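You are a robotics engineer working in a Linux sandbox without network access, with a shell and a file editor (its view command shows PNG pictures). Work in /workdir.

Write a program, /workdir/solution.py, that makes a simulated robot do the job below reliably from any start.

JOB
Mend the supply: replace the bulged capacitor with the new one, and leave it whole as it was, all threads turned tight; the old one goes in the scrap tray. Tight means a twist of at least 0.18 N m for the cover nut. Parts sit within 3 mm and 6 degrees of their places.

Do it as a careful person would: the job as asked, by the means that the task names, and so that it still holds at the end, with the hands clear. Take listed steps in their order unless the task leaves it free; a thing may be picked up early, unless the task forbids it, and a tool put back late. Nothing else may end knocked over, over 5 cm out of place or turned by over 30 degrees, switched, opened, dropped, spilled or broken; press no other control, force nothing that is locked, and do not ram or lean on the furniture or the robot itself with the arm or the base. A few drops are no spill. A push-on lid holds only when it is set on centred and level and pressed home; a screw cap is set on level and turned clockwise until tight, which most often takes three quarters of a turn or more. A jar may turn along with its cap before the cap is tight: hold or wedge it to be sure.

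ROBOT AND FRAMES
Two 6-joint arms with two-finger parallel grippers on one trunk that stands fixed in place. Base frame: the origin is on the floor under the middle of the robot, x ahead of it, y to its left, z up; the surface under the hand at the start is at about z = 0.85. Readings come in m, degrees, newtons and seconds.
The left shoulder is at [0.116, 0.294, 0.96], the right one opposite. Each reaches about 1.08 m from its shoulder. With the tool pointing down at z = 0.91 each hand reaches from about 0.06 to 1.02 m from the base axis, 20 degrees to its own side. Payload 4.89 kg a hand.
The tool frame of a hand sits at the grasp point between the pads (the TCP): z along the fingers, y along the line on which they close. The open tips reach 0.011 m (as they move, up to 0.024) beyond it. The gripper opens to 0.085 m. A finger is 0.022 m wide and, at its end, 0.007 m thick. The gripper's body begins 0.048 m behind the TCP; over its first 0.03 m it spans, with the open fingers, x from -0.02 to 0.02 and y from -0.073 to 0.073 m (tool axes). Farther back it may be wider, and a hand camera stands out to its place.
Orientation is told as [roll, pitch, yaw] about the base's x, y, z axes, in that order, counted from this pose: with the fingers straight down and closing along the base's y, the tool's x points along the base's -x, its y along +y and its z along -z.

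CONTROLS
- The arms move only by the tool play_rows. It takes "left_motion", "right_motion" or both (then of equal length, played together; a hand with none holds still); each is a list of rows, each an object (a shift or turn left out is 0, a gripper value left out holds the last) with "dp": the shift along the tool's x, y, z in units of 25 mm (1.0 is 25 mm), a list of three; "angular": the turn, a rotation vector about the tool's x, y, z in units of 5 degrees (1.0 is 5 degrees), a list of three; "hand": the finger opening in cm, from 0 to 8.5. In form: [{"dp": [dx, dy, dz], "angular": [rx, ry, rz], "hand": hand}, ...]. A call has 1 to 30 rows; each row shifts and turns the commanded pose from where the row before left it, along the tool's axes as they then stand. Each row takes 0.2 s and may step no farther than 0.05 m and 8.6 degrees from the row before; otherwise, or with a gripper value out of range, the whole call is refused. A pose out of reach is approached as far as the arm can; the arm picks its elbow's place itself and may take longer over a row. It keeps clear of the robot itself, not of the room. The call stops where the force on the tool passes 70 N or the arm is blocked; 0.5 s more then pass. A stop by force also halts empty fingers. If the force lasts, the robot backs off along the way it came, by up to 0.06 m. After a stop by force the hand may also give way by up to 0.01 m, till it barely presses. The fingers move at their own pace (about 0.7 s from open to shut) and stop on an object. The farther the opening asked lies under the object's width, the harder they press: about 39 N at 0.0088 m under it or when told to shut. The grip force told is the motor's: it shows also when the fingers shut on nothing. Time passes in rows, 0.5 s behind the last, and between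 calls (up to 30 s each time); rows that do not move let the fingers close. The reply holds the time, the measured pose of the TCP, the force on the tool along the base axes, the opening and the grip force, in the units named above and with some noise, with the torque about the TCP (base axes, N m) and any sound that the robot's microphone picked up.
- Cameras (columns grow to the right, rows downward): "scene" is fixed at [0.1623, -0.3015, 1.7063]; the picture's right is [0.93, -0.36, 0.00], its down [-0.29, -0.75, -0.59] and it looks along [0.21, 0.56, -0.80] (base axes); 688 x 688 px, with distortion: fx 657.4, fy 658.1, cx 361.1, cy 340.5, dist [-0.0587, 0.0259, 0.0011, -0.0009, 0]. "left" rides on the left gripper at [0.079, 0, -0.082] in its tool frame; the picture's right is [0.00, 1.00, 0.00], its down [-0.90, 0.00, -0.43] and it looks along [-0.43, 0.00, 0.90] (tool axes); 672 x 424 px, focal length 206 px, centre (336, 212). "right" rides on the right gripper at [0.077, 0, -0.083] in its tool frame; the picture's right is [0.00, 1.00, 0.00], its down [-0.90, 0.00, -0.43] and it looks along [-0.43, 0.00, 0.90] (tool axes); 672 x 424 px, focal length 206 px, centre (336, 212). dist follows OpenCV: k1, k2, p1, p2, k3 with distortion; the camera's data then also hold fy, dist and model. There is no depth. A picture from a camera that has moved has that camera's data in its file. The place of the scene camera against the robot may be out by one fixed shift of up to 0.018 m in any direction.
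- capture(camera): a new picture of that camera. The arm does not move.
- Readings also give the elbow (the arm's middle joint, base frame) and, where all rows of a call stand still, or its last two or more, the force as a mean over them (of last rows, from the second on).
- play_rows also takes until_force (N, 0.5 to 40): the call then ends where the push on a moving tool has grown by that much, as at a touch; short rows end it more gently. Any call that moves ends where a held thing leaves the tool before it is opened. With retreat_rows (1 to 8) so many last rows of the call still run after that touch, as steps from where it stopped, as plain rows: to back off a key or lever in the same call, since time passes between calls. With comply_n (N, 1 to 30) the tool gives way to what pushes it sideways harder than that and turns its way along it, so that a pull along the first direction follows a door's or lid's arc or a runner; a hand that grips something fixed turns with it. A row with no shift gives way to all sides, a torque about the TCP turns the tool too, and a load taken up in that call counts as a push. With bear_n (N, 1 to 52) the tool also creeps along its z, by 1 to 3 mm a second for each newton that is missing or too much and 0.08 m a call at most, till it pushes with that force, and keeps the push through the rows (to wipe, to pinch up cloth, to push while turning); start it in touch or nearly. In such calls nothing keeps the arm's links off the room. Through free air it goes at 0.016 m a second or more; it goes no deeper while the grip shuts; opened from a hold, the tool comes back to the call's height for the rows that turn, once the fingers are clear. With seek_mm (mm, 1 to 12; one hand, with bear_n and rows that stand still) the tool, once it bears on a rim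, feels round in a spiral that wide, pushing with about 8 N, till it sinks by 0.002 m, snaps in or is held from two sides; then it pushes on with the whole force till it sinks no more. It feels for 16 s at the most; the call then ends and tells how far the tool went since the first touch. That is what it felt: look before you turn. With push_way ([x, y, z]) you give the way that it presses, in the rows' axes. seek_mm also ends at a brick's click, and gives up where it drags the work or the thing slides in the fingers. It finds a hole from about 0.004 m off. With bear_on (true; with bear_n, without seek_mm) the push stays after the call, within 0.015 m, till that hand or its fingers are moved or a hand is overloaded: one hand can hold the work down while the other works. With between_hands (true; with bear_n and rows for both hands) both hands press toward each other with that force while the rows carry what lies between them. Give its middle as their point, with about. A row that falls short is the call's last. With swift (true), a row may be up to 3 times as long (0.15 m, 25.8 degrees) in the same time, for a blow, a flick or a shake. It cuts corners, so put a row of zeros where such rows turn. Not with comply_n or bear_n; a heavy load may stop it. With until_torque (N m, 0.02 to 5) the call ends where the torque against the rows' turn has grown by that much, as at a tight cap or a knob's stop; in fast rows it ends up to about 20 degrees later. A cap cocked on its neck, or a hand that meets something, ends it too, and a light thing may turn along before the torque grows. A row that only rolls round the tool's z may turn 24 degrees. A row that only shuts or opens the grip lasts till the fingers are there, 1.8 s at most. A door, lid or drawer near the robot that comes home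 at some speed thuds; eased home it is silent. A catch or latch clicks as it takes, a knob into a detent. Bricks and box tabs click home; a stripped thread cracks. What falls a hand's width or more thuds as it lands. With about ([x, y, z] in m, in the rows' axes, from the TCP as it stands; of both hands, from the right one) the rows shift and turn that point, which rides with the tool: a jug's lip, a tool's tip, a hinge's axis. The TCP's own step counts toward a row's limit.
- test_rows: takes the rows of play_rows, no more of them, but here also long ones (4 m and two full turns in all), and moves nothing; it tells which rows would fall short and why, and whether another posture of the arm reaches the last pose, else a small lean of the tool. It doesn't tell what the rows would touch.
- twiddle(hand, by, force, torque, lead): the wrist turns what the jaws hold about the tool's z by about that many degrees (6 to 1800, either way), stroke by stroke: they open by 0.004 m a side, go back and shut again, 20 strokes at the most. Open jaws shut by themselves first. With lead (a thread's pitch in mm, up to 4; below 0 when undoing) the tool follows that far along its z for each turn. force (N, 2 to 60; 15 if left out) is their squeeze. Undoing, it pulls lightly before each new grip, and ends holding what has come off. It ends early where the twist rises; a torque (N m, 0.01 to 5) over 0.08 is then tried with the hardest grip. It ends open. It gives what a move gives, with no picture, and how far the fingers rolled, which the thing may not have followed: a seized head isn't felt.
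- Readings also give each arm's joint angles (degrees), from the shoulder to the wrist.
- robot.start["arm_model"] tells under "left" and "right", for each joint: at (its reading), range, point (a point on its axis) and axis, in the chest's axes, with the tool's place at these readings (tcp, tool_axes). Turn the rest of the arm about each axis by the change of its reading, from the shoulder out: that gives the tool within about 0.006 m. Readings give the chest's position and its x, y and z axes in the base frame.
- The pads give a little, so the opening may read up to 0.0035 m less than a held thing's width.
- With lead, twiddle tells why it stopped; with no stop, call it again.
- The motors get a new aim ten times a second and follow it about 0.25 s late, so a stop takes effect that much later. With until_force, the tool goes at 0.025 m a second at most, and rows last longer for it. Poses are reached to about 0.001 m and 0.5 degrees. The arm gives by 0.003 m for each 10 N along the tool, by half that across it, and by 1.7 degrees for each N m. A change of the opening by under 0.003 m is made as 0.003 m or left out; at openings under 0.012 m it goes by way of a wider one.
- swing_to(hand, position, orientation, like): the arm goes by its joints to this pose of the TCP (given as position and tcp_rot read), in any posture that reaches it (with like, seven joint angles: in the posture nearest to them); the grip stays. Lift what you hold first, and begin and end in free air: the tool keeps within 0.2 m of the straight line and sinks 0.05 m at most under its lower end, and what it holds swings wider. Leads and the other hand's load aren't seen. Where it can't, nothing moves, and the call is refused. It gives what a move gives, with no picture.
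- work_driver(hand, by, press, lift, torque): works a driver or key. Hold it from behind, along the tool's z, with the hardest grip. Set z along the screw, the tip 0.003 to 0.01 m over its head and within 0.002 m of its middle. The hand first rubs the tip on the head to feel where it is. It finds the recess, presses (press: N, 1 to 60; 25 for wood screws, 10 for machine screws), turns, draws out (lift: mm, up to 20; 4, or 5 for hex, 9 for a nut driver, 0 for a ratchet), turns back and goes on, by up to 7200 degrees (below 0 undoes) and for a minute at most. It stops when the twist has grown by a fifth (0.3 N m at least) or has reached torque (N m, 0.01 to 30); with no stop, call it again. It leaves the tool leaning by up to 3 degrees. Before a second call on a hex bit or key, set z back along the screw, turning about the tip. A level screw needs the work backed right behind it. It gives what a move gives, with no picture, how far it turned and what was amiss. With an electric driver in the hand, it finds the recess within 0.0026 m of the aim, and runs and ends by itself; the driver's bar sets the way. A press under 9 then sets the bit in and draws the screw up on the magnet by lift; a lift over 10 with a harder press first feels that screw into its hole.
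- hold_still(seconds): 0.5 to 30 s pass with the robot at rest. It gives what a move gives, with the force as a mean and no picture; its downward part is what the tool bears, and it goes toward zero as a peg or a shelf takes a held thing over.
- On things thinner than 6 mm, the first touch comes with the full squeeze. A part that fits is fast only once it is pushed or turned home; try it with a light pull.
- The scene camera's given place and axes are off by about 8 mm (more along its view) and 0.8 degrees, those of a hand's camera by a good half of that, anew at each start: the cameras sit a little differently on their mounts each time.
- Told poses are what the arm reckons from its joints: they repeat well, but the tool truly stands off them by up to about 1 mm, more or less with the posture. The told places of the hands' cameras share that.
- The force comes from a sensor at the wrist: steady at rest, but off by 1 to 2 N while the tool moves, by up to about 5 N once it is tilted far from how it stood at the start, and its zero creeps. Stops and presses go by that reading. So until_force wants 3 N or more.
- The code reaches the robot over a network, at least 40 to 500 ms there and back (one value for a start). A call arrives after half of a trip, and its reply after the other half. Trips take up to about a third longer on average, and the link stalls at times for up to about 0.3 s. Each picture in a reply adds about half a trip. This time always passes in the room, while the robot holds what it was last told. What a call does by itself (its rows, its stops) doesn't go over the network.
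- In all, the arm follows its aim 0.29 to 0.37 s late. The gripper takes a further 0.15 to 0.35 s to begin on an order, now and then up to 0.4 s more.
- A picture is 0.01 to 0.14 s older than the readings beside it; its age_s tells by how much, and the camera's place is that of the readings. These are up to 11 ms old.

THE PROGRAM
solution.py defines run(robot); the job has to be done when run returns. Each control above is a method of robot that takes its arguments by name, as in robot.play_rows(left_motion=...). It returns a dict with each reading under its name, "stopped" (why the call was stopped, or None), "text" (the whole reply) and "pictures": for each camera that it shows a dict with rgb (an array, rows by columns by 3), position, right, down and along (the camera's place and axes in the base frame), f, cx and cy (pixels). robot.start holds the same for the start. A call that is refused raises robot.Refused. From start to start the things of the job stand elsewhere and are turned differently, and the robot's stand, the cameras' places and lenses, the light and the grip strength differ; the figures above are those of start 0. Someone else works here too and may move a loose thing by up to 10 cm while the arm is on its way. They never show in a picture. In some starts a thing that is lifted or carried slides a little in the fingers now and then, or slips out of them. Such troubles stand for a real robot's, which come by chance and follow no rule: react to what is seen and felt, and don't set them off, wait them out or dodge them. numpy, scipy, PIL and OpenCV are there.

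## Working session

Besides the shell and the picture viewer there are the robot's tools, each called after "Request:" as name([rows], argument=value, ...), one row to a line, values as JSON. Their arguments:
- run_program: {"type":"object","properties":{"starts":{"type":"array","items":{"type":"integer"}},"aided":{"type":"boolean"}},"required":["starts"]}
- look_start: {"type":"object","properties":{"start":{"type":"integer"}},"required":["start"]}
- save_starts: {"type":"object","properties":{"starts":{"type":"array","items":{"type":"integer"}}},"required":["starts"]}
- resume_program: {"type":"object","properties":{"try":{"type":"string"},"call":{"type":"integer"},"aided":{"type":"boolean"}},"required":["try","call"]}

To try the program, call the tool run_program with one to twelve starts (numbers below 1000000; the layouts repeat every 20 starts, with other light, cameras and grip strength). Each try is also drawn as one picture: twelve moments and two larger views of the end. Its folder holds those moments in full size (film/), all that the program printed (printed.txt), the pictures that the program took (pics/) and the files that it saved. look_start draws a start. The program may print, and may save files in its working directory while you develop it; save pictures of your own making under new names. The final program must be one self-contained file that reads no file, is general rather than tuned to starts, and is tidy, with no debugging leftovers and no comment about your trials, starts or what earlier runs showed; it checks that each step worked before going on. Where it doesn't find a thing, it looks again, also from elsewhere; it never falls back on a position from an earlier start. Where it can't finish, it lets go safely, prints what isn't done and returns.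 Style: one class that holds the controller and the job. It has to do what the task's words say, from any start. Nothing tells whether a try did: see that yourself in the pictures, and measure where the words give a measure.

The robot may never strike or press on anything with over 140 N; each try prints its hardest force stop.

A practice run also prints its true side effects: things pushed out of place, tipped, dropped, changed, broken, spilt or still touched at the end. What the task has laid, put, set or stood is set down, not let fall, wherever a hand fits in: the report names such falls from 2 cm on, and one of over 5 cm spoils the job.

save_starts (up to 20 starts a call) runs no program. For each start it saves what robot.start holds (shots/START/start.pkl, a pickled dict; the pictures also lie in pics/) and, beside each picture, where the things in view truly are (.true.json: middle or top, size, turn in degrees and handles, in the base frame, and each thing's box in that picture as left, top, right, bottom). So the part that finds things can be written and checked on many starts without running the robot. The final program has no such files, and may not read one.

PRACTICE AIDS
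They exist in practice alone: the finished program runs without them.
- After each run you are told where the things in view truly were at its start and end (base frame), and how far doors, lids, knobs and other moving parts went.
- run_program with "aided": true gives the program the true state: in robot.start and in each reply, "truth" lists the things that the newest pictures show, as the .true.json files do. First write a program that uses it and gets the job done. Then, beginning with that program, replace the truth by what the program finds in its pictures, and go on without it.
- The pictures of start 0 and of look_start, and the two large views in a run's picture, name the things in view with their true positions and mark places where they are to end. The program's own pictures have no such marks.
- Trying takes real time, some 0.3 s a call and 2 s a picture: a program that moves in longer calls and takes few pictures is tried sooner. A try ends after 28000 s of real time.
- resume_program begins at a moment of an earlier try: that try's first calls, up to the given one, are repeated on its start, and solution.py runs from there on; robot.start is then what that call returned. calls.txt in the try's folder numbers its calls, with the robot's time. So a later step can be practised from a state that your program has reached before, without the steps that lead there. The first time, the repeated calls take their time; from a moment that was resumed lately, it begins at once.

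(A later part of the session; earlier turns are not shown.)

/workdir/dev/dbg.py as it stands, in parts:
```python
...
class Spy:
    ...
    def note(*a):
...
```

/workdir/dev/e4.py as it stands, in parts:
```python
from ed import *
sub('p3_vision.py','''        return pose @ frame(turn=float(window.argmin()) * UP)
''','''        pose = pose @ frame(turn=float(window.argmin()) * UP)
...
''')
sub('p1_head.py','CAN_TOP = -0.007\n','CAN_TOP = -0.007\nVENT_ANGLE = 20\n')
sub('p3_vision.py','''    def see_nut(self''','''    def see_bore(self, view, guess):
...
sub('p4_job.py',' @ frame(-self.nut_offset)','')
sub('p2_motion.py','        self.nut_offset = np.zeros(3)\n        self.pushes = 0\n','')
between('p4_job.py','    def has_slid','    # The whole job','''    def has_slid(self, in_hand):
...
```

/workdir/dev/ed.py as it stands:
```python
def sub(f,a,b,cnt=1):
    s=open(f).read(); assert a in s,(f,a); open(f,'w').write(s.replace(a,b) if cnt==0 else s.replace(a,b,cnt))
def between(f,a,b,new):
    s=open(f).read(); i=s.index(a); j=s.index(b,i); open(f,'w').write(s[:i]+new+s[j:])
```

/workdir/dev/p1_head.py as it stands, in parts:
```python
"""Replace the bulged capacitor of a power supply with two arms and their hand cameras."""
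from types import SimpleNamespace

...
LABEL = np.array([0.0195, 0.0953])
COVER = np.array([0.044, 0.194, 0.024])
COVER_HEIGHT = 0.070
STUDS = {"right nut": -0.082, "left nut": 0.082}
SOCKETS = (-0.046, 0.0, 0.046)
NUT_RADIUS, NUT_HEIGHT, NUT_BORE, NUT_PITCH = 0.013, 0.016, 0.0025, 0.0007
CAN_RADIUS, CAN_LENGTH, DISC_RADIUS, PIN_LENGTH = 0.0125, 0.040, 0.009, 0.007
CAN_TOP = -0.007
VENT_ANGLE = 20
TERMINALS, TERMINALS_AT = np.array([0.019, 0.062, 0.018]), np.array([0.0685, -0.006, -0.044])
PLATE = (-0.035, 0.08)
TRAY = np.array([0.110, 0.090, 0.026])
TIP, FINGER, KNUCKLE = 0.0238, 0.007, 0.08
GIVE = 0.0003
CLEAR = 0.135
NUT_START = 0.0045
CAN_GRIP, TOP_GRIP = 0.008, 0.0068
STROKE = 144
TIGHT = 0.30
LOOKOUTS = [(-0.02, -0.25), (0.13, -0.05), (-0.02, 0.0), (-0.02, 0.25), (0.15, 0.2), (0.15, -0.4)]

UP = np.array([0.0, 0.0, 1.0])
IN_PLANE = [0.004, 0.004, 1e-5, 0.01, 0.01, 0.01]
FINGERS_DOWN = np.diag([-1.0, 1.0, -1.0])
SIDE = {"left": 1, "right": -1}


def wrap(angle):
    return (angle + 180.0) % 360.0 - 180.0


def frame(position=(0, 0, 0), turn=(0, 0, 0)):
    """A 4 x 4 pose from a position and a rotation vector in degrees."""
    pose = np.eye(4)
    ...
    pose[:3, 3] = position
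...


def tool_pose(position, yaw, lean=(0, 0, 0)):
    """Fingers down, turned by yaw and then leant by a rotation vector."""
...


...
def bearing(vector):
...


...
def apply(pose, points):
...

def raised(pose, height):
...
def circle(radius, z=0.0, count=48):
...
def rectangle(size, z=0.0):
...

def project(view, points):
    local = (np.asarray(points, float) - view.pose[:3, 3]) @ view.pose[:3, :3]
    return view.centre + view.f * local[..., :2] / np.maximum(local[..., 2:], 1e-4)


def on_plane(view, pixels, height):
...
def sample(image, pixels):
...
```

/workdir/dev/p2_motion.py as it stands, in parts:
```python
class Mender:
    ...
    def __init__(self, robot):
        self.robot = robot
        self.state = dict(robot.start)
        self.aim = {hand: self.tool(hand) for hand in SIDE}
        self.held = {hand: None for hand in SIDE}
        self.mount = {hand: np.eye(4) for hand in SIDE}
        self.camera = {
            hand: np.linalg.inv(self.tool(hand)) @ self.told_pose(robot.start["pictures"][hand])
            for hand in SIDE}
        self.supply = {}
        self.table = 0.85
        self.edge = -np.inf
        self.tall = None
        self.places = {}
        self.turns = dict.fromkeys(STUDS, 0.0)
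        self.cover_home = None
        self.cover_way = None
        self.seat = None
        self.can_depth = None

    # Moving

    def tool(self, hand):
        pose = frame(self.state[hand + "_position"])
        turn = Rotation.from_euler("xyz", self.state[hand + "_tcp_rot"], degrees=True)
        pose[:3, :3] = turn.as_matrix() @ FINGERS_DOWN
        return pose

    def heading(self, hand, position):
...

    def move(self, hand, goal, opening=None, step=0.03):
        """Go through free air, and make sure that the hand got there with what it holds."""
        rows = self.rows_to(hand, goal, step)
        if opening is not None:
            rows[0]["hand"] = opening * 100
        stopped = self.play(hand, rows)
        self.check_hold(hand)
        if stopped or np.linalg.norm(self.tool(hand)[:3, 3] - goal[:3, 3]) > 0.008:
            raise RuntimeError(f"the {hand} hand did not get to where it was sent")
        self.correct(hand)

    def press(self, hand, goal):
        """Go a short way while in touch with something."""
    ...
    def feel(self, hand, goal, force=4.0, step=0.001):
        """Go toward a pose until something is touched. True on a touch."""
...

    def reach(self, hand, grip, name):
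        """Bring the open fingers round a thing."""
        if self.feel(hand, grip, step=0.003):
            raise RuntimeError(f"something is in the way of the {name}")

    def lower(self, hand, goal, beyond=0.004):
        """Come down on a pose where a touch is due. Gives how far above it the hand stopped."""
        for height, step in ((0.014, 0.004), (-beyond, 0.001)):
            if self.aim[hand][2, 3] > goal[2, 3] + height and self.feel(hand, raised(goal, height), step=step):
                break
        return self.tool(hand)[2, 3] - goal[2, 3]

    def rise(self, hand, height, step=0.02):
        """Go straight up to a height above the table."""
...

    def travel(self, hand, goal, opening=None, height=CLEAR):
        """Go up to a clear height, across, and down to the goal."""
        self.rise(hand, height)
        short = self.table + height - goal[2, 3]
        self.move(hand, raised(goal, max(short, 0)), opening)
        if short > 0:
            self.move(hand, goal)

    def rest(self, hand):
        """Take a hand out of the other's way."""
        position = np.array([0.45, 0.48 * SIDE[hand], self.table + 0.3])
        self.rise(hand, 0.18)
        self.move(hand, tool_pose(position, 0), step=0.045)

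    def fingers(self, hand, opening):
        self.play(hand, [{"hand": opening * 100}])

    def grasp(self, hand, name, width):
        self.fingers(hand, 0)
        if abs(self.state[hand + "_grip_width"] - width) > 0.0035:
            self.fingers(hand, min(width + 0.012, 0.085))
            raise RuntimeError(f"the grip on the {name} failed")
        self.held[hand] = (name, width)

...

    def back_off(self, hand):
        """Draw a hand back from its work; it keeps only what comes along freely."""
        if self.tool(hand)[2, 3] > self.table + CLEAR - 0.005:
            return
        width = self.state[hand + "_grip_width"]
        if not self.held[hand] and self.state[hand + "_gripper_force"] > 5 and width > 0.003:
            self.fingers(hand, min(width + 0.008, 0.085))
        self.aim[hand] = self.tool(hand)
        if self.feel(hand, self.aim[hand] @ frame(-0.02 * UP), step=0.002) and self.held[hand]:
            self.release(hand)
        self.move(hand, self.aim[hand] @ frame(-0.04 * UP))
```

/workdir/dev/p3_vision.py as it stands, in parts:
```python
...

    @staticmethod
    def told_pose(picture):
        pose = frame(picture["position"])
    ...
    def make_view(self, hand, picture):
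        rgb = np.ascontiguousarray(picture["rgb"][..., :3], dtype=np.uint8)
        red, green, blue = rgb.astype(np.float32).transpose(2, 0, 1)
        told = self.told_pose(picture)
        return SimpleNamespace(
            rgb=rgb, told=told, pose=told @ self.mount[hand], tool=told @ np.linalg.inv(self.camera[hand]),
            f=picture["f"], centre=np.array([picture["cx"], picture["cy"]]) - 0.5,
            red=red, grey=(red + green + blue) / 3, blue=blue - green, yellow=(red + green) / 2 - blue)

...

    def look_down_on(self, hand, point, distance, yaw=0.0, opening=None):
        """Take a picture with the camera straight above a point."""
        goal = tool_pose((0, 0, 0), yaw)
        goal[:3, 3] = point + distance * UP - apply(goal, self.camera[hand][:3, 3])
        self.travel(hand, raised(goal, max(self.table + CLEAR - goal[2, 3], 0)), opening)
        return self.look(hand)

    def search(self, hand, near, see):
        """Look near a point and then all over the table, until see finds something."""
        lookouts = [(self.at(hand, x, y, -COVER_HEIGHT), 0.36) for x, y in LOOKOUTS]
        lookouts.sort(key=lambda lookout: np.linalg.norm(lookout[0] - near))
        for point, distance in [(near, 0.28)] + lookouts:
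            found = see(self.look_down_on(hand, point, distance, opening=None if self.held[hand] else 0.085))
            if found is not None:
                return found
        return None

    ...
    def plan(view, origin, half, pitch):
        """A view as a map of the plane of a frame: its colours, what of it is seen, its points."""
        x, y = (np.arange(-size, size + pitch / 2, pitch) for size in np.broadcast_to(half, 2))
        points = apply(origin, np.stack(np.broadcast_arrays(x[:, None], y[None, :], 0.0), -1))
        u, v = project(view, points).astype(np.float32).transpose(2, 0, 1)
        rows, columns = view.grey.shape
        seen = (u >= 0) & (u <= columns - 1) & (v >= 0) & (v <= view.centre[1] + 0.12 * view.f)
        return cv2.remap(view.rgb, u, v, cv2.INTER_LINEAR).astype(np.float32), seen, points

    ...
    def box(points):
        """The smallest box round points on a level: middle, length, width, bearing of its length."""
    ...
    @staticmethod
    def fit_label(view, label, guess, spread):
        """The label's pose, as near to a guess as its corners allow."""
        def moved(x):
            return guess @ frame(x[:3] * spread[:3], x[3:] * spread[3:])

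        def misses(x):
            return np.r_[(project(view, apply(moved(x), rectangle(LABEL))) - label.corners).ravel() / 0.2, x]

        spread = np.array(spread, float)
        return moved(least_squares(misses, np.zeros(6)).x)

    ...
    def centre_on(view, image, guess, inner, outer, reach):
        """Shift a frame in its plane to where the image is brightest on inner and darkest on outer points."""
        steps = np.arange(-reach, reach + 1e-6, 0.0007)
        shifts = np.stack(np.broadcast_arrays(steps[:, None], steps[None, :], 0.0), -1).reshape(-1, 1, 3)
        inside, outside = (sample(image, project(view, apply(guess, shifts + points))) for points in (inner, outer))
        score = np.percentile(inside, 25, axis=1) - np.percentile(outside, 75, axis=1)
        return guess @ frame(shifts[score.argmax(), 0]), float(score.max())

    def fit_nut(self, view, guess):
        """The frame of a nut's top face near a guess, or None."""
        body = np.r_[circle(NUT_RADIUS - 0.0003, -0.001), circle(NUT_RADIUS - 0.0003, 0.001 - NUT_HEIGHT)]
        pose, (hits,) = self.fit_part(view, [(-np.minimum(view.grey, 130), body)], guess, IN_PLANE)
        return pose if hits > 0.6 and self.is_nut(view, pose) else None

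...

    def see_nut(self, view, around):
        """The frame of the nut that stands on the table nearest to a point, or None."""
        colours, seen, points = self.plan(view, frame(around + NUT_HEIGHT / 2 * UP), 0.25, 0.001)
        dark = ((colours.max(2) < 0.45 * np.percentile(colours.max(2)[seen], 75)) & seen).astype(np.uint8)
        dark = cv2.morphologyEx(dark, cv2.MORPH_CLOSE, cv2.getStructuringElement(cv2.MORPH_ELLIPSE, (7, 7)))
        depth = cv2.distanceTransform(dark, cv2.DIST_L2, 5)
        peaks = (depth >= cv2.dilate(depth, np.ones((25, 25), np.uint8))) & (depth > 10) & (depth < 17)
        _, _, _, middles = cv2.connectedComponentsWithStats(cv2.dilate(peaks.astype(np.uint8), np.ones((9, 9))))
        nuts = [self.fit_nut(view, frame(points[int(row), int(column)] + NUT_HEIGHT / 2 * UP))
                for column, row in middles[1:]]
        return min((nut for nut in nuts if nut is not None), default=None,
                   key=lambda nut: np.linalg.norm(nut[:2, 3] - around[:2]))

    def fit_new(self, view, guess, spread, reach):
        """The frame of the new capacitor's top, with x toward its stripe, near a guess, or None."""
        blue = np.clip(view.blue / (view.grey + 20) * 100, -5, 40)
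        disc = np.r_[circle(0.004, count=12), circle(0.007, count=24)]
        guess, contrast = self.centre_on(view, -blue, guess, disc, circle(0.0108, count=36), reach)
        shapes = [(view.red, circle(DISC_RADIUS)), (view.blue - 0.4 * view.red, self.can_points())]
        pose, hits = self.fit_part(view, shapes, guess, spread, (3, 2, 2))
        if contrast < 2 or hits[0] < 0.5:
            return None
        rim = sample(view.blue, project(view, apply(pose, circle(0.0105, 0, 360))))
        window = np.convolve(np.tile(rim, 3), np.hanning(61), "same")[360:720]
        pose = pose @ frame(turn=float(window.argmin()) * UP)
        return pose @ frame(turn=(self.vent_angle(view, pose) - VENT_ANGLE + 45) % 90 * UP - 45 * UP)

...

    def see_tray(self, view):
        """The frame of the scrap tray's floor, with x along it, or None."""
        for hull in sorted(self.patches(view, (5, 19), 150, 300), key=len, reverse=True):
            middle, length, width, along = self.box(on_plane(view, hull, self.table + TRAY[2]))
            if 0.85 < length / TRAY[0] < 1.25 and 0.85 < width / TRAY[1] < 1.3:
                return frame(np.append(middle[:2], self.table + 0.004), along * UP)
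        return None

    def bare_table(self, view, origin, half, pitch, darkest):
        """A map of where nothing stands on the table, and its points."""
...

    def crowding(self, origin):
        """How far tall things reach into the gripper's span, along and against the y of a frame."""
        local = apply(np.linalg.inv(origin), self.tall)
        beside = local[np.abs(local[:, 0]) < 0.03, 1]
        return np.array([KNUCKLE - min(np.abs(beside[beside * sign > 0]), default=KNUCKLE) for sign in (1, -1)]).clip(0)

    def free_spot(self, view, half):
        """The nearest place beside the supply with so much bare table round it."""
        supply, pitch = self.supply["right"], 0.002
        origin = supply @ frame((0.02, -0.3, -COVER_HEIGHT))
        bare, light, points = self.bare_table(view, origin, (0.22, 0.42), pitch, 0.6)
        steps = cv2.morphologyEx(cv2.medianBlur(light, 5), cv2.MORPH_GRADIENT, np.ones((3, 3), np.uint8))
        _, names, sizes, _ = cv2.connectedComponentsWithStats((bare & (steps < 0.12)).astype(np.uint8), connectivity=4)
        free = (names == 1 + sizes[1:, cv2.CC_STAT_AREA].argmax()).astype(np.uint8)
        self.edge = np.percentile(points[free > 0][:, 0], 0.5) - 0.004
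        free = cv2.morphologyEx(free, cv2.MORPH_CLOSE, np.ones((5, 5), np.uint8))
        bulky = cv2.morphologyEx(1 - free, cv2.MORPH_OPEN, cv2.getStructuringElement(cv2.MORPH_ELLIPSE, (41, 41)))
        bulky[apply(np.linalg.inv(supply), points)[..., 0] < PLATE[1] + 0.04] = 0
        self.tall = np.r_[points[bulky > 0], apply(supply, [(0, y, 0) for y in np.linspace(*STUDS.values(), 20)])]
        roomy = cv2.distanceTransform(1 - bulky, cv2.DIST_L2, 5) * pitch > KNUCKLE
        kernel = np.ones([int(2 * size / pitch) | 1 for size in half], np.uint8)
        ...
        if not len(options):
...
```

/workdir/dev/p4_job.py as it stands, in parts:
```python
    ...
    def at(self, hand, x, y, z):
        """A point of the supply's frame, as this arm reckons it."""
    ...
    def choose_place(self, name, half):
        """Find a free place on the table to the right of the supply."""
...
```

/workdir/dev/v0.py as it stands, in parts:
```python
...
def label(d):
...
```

View /workdir/dev/m2.png

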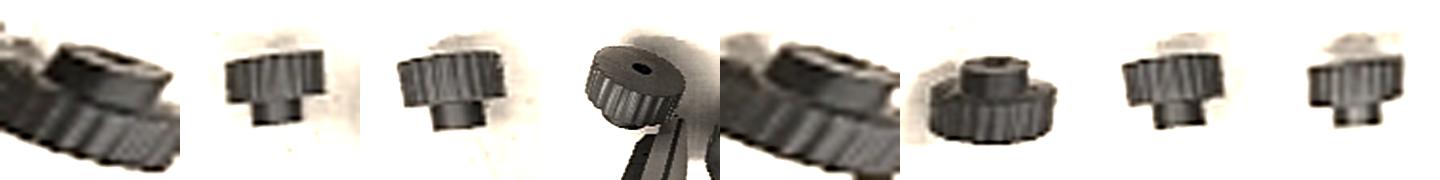

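```bash
cd /workdir/dev; mkdir -p v25 && cp p[1-4]_*.py dbg.py v25/
python3 - <<'E'
from ed import *
# ---------- head
between('p1_head.py','COVER_HEIGHT = 0.070','UP = np.array','''COVER_HEIGHT = 0.070
STUDS = {"right nut": -0.082, "left nut": 0.082}
SOCKETS = (-0.046, 0.0, 0.046)
NUT_RADIUS, NUT_HEIGHT, NUT_BORE, NUT_PITCH, NUT_START = 0.013, 0.016, 0.0025, 0.0007, 0.0045
CAN_RADIUS, CAN_LENGTH, DISC_RADIUS, PIN_LENGTH = 0.0125, 0.040, 0.009, 0.007
CAN_TOP = -0.007
VENT_ANGLE = 20
TRAY = np.array([0.110, 0.090, 0.026])

# The board and what is fixed on it, as boxes: x from, x to, y from, y to, height above the table.
BOARD = (-0.035, 0.08, -0.105, 0.105, 0.011)
FIXTURES = [(0.043, 0.076, 0.035, 0.088, 0.048), (0.052, 0.076, -0.092, -0.044, 0.04),
            (0.059, 0.078, -0.037, 0.025, 0.026)]
FIXTURES += [(-0.004, 0.004, y - 0.004, y + 0.004, 0.08) for y in STUDS.values()]

# Round things: their cylinders (radius, z from, z to), the tilts at which they can rest, the tilt wanted.
NUT = SimpleNamespace(bodies=[(NUT_RADIUS, -0.002, 0.008), (0.006, -0.008, -0.002)],
                      tilts=(0, 40, 90, 180), wanted=0)
CAN = SimpleNamespace(bodies=[(CAN_RADIUS, -0.02, 0.02)], tilts=(0, 70, 90), wanted=90)
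SHAPES = {"right nut": NUT, "left nut": NUT, "old capacitor": CAN, "new capacitor": CAN}

# The gripper: how far its tips reach past the TCP, a tip's thickness and half width, the room it needs.
TIP, FINGER, PAD, KNUCKLE = 0.0238, 0.007, 0.011, 0.08
GIVE = 0.0003
CLEAR, CARRY = 0.135, 0.12
CAN_GRIP, TOP_GRIP = 0.008, 0.0068
STROKE = 144
TIGHT = 0.30
LOOKOUTS = [(-0.02, -0.25), (0.11, -0.05), (-0.02, 0.0), (-0.02, 0.2), (0.11, 0.15), (0.11, -0.35), (-0.02, -0.5)]

''')
sub('p1_head.py','''def project(view''','''def cylinder(radius, low, high):
    return np.r_[circle(radius, low), circle(radius, high)]


def grid(half, pitch):
    """Points of the plane z = 0 round the origin, as rows along x and columns along y."""
    x, y = (np.arange(-size, size + pitch / 2, pitch) for size in np.broadcast_to(half, 2))
    return np.stack(np.broadcast_arrays(x[:, None], y[None, :], 0.0), -1)


def disc(diameter):
    return cv2.getStructuringElement(cv2.MORPH_ELLIPSE, (diameter, diameter))


def silhouette(size, bodies):
    """A mask of the hulls of several sets of pixels."""
    mask = np.zeros(size, np.uint8)
    for pixels in bodies:
        cv2.fillConvexPoly(mask, cv2.convexHull(np.round(pixels * 16).astype(np.int32)), 1, shift=4)
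    return mask


def standing_out(image, mask):
    """For each place of an image, by how much it is brighter under a mask than just round that."""
    band = cv2.dilate(mask, disc(9)) - mask
    return cv2.filter2D(image, -1, mask / mask.sum() - band / band.sum(), borderType=cv2.BORDER_CONSTANT)


def project(view''')

# ---------- motion
between('p2_motion.py','        self.supply = {}','    # Moving','''        self.supply = {}
        self.table = 0.85
        self.edge = -np.inf
        self.bulky = None
        self.blocked = []
        self.fitted = {"right nut", "left nut", "cover", "old capacitor"}
        self.places = {}
        self.turns = dict.fromkeys(STUDS, 0.0)
        self.cover_home = None
        self.cover_way = None
        self.socket = None
        self.seat = None

''')
sub('p2_motion.py','def move(self, hand, goal, opening=None, step=0.03):','def move(self, hand, goal, opening=None, step=0.03, miss=0.008):')
sub('p2_motion.py','goal[:3, 3]) > 0.008:','goal[:3, 3]) > miss:')
between('p2_motion.py','    def reach(self','    def lower(self','''    def reach(self, hand, grip, name, short=0.0):
        """Bring the open fingers round a thing; they may stop a little short."""
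        if self.feel(hand, grip, step=0.0025):
            if np.linalg.norm((self.tool(hand) - grip)[:3, 3]) > short:
                self.blocked.append(grip)
                raise RuntimeError(f"something is in the way of the {name}")
            self.press(hand, raised(self.aim[hand], 0.001))

''')
between('p2_motion.py','    def travel(self','    def rest(self','''    def travel(self, hand, goal, opening=None, height=CLEAR, miss=0.008):
        """Go up to a clear height, across, and down to the goal."""
        self.rise(hand, height)
        short = self.table + height - goal[2, 3]
        self.move(hand, raised(goal, max(short, 0)), opening, miss=miss)
        if short > 0:
            self.move(hand, goal)

''')
between('p2_motion.py','    def rest(self','    def fingers(self','''    def rest(self, hand):
        """Take a hand out of the other's way."""
        position = np.array([0.45, 0.48 * SIDE[hand], self.table + 0.3])
        if np.linalg.norm(self.tool(hand)[:3, 3] - position) > 0.01:
            self.rise(hand, 0.18)
            self.move(hand, tool_pose(position, 0), step=0.045)

''')
between('p2_motion.py','    def grasp(self','    def back_off(self','''    def shut_on(self, hand, name, width):
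        self.fingers(hand, 0)
        self.places[name] = np.append(self.tool(hand)[:2, 3], self.table)
        if abs(self.state[hand + "_grip_width"] - width) > 0.0035:
            self.fingers(hand, min(width + 0.012, 0.085))
            raise RuntimeError(f"the grip on the {name} failed")

    def grasp(self, hand, name, width, height, spot=None, lean=0.0):
        """Take hold of a thing, and note how to set it down: the TCP's height then, a free spot, the lean."""
        self.shut_on(hand, name, width)
        self.held[hand] = SimpleNamespace(name=name, width=width, height=height, spot=spot, lean=lean)

    def release(self, hand, margin=0.012):
        held, self.held[hand] = self.held[hand], None
        self.places[held.name] = np.append(self.tool(hand)[:2, 3], self.table)
        self.fingers(hand, held.width + margin)

    def check_hold(self, hand):
        held = self.held[hand]
        if held and self.state[hand + "_grip_width"] < held.width - 0.006:
            self.held[hand] = None
            self.places[held.name] = np.append(self.tool(hand)[:2, 3], self.table)
            raise RuntimeError(f"the {held.name} slipped out of the {hand} hand")

''')

# ---------- vision
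sub('p3_vision.py','''        self.travel(hand, raised(goal, max(self.table + CLEAR - goal[2, 3], 0)), opening)
''','''        self.travel(hand, raised(goal, max(self.table + CLEAR - goal[2, 3], 0)),
                    None if self.held[hand] else 0.085, miss=0.1)
''')
sub('p3_vision.py','def look_down_on(self, hand, point, distance, yaw=0.0, opening=None):','def look_down_on(self, hand, point, distance=0.2, yaw=0.0):')
sub('p3_vision.py','see(self.look_down_on(hand, point, distance, opening=None if self.held[hand] else 0.085))','see(self.look_down_on(hand, point, distance))')
between('p3_vision.py','''        x, y = (np.arange(-size''','''        u, v = project(view, points)''','''        points = apply(origin, grid(half, pitch))
''')
between('p3_vision.py','''    def fit_label(view''','''    @staticmethod
    def fit_part''','''    def fit_label(sights, guess, spread):
        """The label's pose, as near to a guess as its corners in some views allow."""
        def moved(x):
            return guess @ frame(x[:3] * spread[:3], x[3:] * spread[3:])

        def misses(x):
            corners = apply(moved(x), rectangle(LABEL))
            return np.concatenate([(project(view, corners) - label.corners).ravel() / 0.2 for view, label in sights] + [x])

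        spread = np.array(spread, float)
        return moved(least_squares(misses, np.zeros(6)).x)

''')
sub('p3_vision.py','''        steps = np.arange(-reach, reach + 1e-6, 0.0007)
        shifts = np.stack(np.broadcast_arrays(steps[:, None], steps[None, :], 0.0), -1).reshape(-1, 1, 3)
''','''        shifts = grid(reach, 0.0007).reshape(-1, 1, 3)
''')
sub('p3_vision.py','''body = np.r_[circle(NUT_RADIUS - 0.0003, -0.001), circle(NUT_RADIUS - 0.0003, 0.001 - NUT_HEIGHT)]''','''body = np.r_[cylinder(NUT_RADIUS - 0.0003, -0.009, -0.001), circle(0.006, -NUT_HEIGHT)]''')
between('p3_vision.py','    def see_nut(self','    def fit_new(self','')
sub('p3_vision.py','''        disc = np.r_[circle(0.004, count=12), circle(0.007, count=24)]
        guess, contrast = self.centre_on(view, -blue, guess, disc, circle(0.0108, count=36), reach)
        shapes = [(view.red, circle(DISC_RADIUS)), (view.blue - 0.4 * view.red, self.can_points())]
''','''        metal = np.r_[circle(0.004, count=12), circle(0.007, count=24)]
        guess, contrast = self.centre_on(view, -blue, guess, metal, circle(0.0108, count=36), reach)
        sleeve = cylinder(CAN_RADIUS - 0.0002, 0.0005 - CAN_LENGTH, -0.001)
        shapes = [(view.red, circle(DISC_RADIUS)), (view.blue - 0.4 * view.red, sleeve)]
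''')
between('p3_vision.py','''    @staticmethod
    def can_points''','''    def see_tray(self''','''    def boxes(self):
        """What stands on the board now."""
        boxes = list(FIXTURES)
        boxes += [(-0.014, 0.014, y - 0.014, y + 0.014, COVER_HEIGHT + CAN_TOP) for y in SOCKETS
                  if y != self.socket or self.fitted & {"old capacitor", "new capacitor"}]
        return boxes + [(-NUT_RADIUS, NUT_RADIUS, y - NUT_RADIUS, y + NUT_RADIUS, COVER_HEIGHT + NUT_HEIGHT)
                        for name, y in STUDS.items() if name in self.fitted]

    def likeness(self, view, name):
        """For each pixel, from 0 to 1, how much it looks like a loose round thing."""
        colours = view.rgb.astype(np.float32)
        if name == "new capacitor":
            like = ((colours[..., 2] - colours[..., :2].max(2)) / (view.grey + 20) - 0.15) / 0.15
        else:
            green = np.maximum(colours[..., 1] - colours[..., ::2].max(2), 0)
            like = (0.55 - (colours.max(2) + 2 * green) / np.percentile(colours.max(2), 75)) / 0.15
        like = cv2.morphologyEx(np.clip(like, 0, 1).astype(np.float32), cv2.MORPH_CLOSE, disc(3))
        supply = self.supply[view.hand]
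        hidden = silhouette(like.shape, [
            project(view, apply(supply, [(x, y, z - COVER_HEIGHT) for x in box[:2] for y in box[2:4]
                                         for z in (BOARD[4], box[4])])) for box in self.boxes()])
        if "cover" in self.fitted:
            lid = rectangle(COVER - (0, 0.05, 0))
            hidden &= 1 - silhouette(like.shape, [project(view, apply(supply, lid))])
        return like * (1 - hidden)

    def spots(self, view, name):
        """The pixels where a loose round thing may lie, the likeliest first."""
        near = self.places[name]
        _, seen, points = self.plan(view, frame(np.append(near[:2], self.table + 0.012)), 0.35, 0.001)
        like = sample(self.likeness(view, name), project(view, points)) * seen
        like -= cv2.morphologyEx(like, cv2.MORPH_OPEN, disc(43))
        score = standing_out(like, np.pad(disc(25), 5))
        peaks = (score >= cv2.dilate(score, np.ones((41, 41), np.uint8))) & (score > 0.25) & (points[..., 0] > self.edge)
        others = [place for other, place in self.places.items()
                  if other != name and other in SHAPES and other not in self.fitted]
        found = [(np.linalg.norm((point - near)[:2]) - 0.3 * worth, point) for point, worth in zip(points[peaks], score[peaks])
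                 if all(np.linalg.norm((point - place)[:2]) > 0.022 for place in others)]
        return [project(view, point) for _, point in sorted(found, key=lambda spot: spot[0])]

    def resting_pose(self, first, pixel, views, name):
        """Of all the ways in which a thing can rest on the ray of a pixel, the one that best suits the views."""
        shape, images = SHAPES[name], [self.likeness(view, name) for view in views]
        bodies = [cylinder(*body) for body in shape.bodies]
        shifts, half = grid(0.018, 0.001).reshape(-1, 3), 70
        images = [np.pad(image, half) for image in images]
        options = []
        for level, tilt in product((0.0, BOARD[4], 0.023, COVER_HEIGHT), shape.tilts):
            for way in range(0, 360 if tilt % 180 else 1, 15):
                pose = frame(turn=way * UP) @ frame(turn=(0, tilt, 0))
                pose[:3, 3] = on_plane(first, pixel, self.table + level - apply(pose, np.vstack(bodies))[:, 2].min())
                score = np.zeros(len(shifts))
                for view, image in zip(views, images):
                    middle = np.clip(project(view, pose[:3, 3]), 0, np.array(view.grey.shape[::-1]) - 1)
                    u, v = middle.astype(int)
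                    mask = silhouette((71, 71), [project(view, apply(pose, body)) - project(view, pose[:3, 3]) + 35
                                                 for body in bodies])
                    response = standing_out(image[v:v + 2 * half, u:u + 2 * half], mask)
                    score += sample(response, project(view, pose[:3, 3] + shifts) - (u - half, v - half)) / len(views)
                pose[:3, 3] += shifts[score.argmax()]
                x, y, _ = apply(np.linalg.inv(self.supply[first.hand]), pose[:3, 3])
                inside = min(x - BOARD[0], BOARD[1] - x, y - BOARD[2], BOARD[3] - y)
                if not (level == 0 and inside > 0 or level == BOARD[4] and inside < -0.008):
                    options.append(SimpleNamespace(pose=pose, level=level, tilt=tilt, score=float(score.max())))
        return max(options, key=lambda option: option.score + 0.03 * (option.level == 0 and option.tilt == shape.wanted))

    def locate(self, hand, name):
        """Find a loose nut or capacitor, however it lies. The z of its pose is its axis."""
        tried = []

        def see(first):
            for pixel in self.spots(first, name)[:3]:
                point = on_plane(first, pixel, self.table + 0.012)
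                if all(np.linalg.norm(point - other) > 0.015 for other in tried):
                    tried.append(point)
                    views = [self.look_down_on(hand, point + (x, y, 0))
                             for x, y in ((0, 0.12), (-0.09, 0), (0, -0.12), (0.04, 0))]
                    thing = self.resting_pose(first, pixel, views, name)
                    self.note("rests", name, thing.score, thing.level, thing.tilt, thing.pose[:3, 3] * 1000, bearing(thing.pose[:3, 2]))
                    if thing.score > 0.4:
                        thing.view = views[-1]
                        return thing
            return None

        thing = self.search(hand, self.places[name], see)
        if thing is None:
            raise RuntimeError(f"the {name} is not to be seen")
        self.places[name] = np.append(thing.pose[:2, 3], self.table)
        return thing

''')
between('p3_vision.py','    def crowding(self','    def free_spot(self','')
s=open('p3_vision.py').read(); i=s.index('    def free_spot(self')
open('p3_vision.py','w').write(s[:i]+'''    def choose_place(self, name):
        """Find a place with bare table round it to the right of the supply. Also notes the table's
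        front edge and the bulky things that stand behind."""
        supply, pitch = self.supply["right"], 0.002
        half, wish = {"cover": ((0.07, 0.125), (0.0, -0.25))}.get(name, ((0.05, 0.05), (0.11, -0.41)))
        view = self.look_down_on("right", self.at("right", -0.02, -0.27, -COVER_HEIGHT), 0.36)
        bare, light, points = self.bare_table(view, supply @ frame((0.02, -0.3, -COVER_HEIGHT)), (0.22, 0.42), pitch, 0.6)
        steps = cv2.morphologyEx(cv2.medianBlur(light, 5), cv2.MORPH_GRADIENT, np.ones((3, 3), np.uint8))
        _, names, sizes, _ = cv2.connectedComponentsWithStats((bare & (steps < 0.12)).astype(np.uint8), connectivity=4)
        free = (names == 1 + sizes[1:, cv2.CC_STAT_AREA].argmax()).astype(np.uint8)
        self.edge = np.percentile(points[free > 0][:, 0], 0.5) - 0.004
        free = cv2.morphologyEx(free, cv2.MORPH_CLOSE, np.ones((5, 5), np.uint8))
        local = apply(np.linalg.inv(supply), points)
        bulky = cv2.morphologyEx(1 - free, cv2.MORPH_OPEN, disc(41)) * (local[..., 0] > BOARD[1] + 0.04)
        self.bulky = points[::2, ::2][bulky[::2, ::2] > 0] + 0.09 * UP
        roomy = cv2.distanceTransform(1 - bulky, cv2.DIST_L2, 5) * pitch > KNUCKLE
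        fits = roomy & (cv2.erode(free, np.ones([int(2 * size / pitch) | 1 for size in half], np.uint8), borderValue=0) > 0)
        if not fits.any():
            raise RuntimeError("there is no free place on the table")
        return points[fits][np.linalg.norm((local[fits][:, :2] - wish) * (2, 1), axis=1).argmin()]

''')
sub('p3_vision.py','rgb=rgb, told=told,','hand=hand, rgb=rgb, told=told,')
sub('p1_head.py','from types import','from itertools import product\nfrom types import')
E
```

```text
(no output)
```

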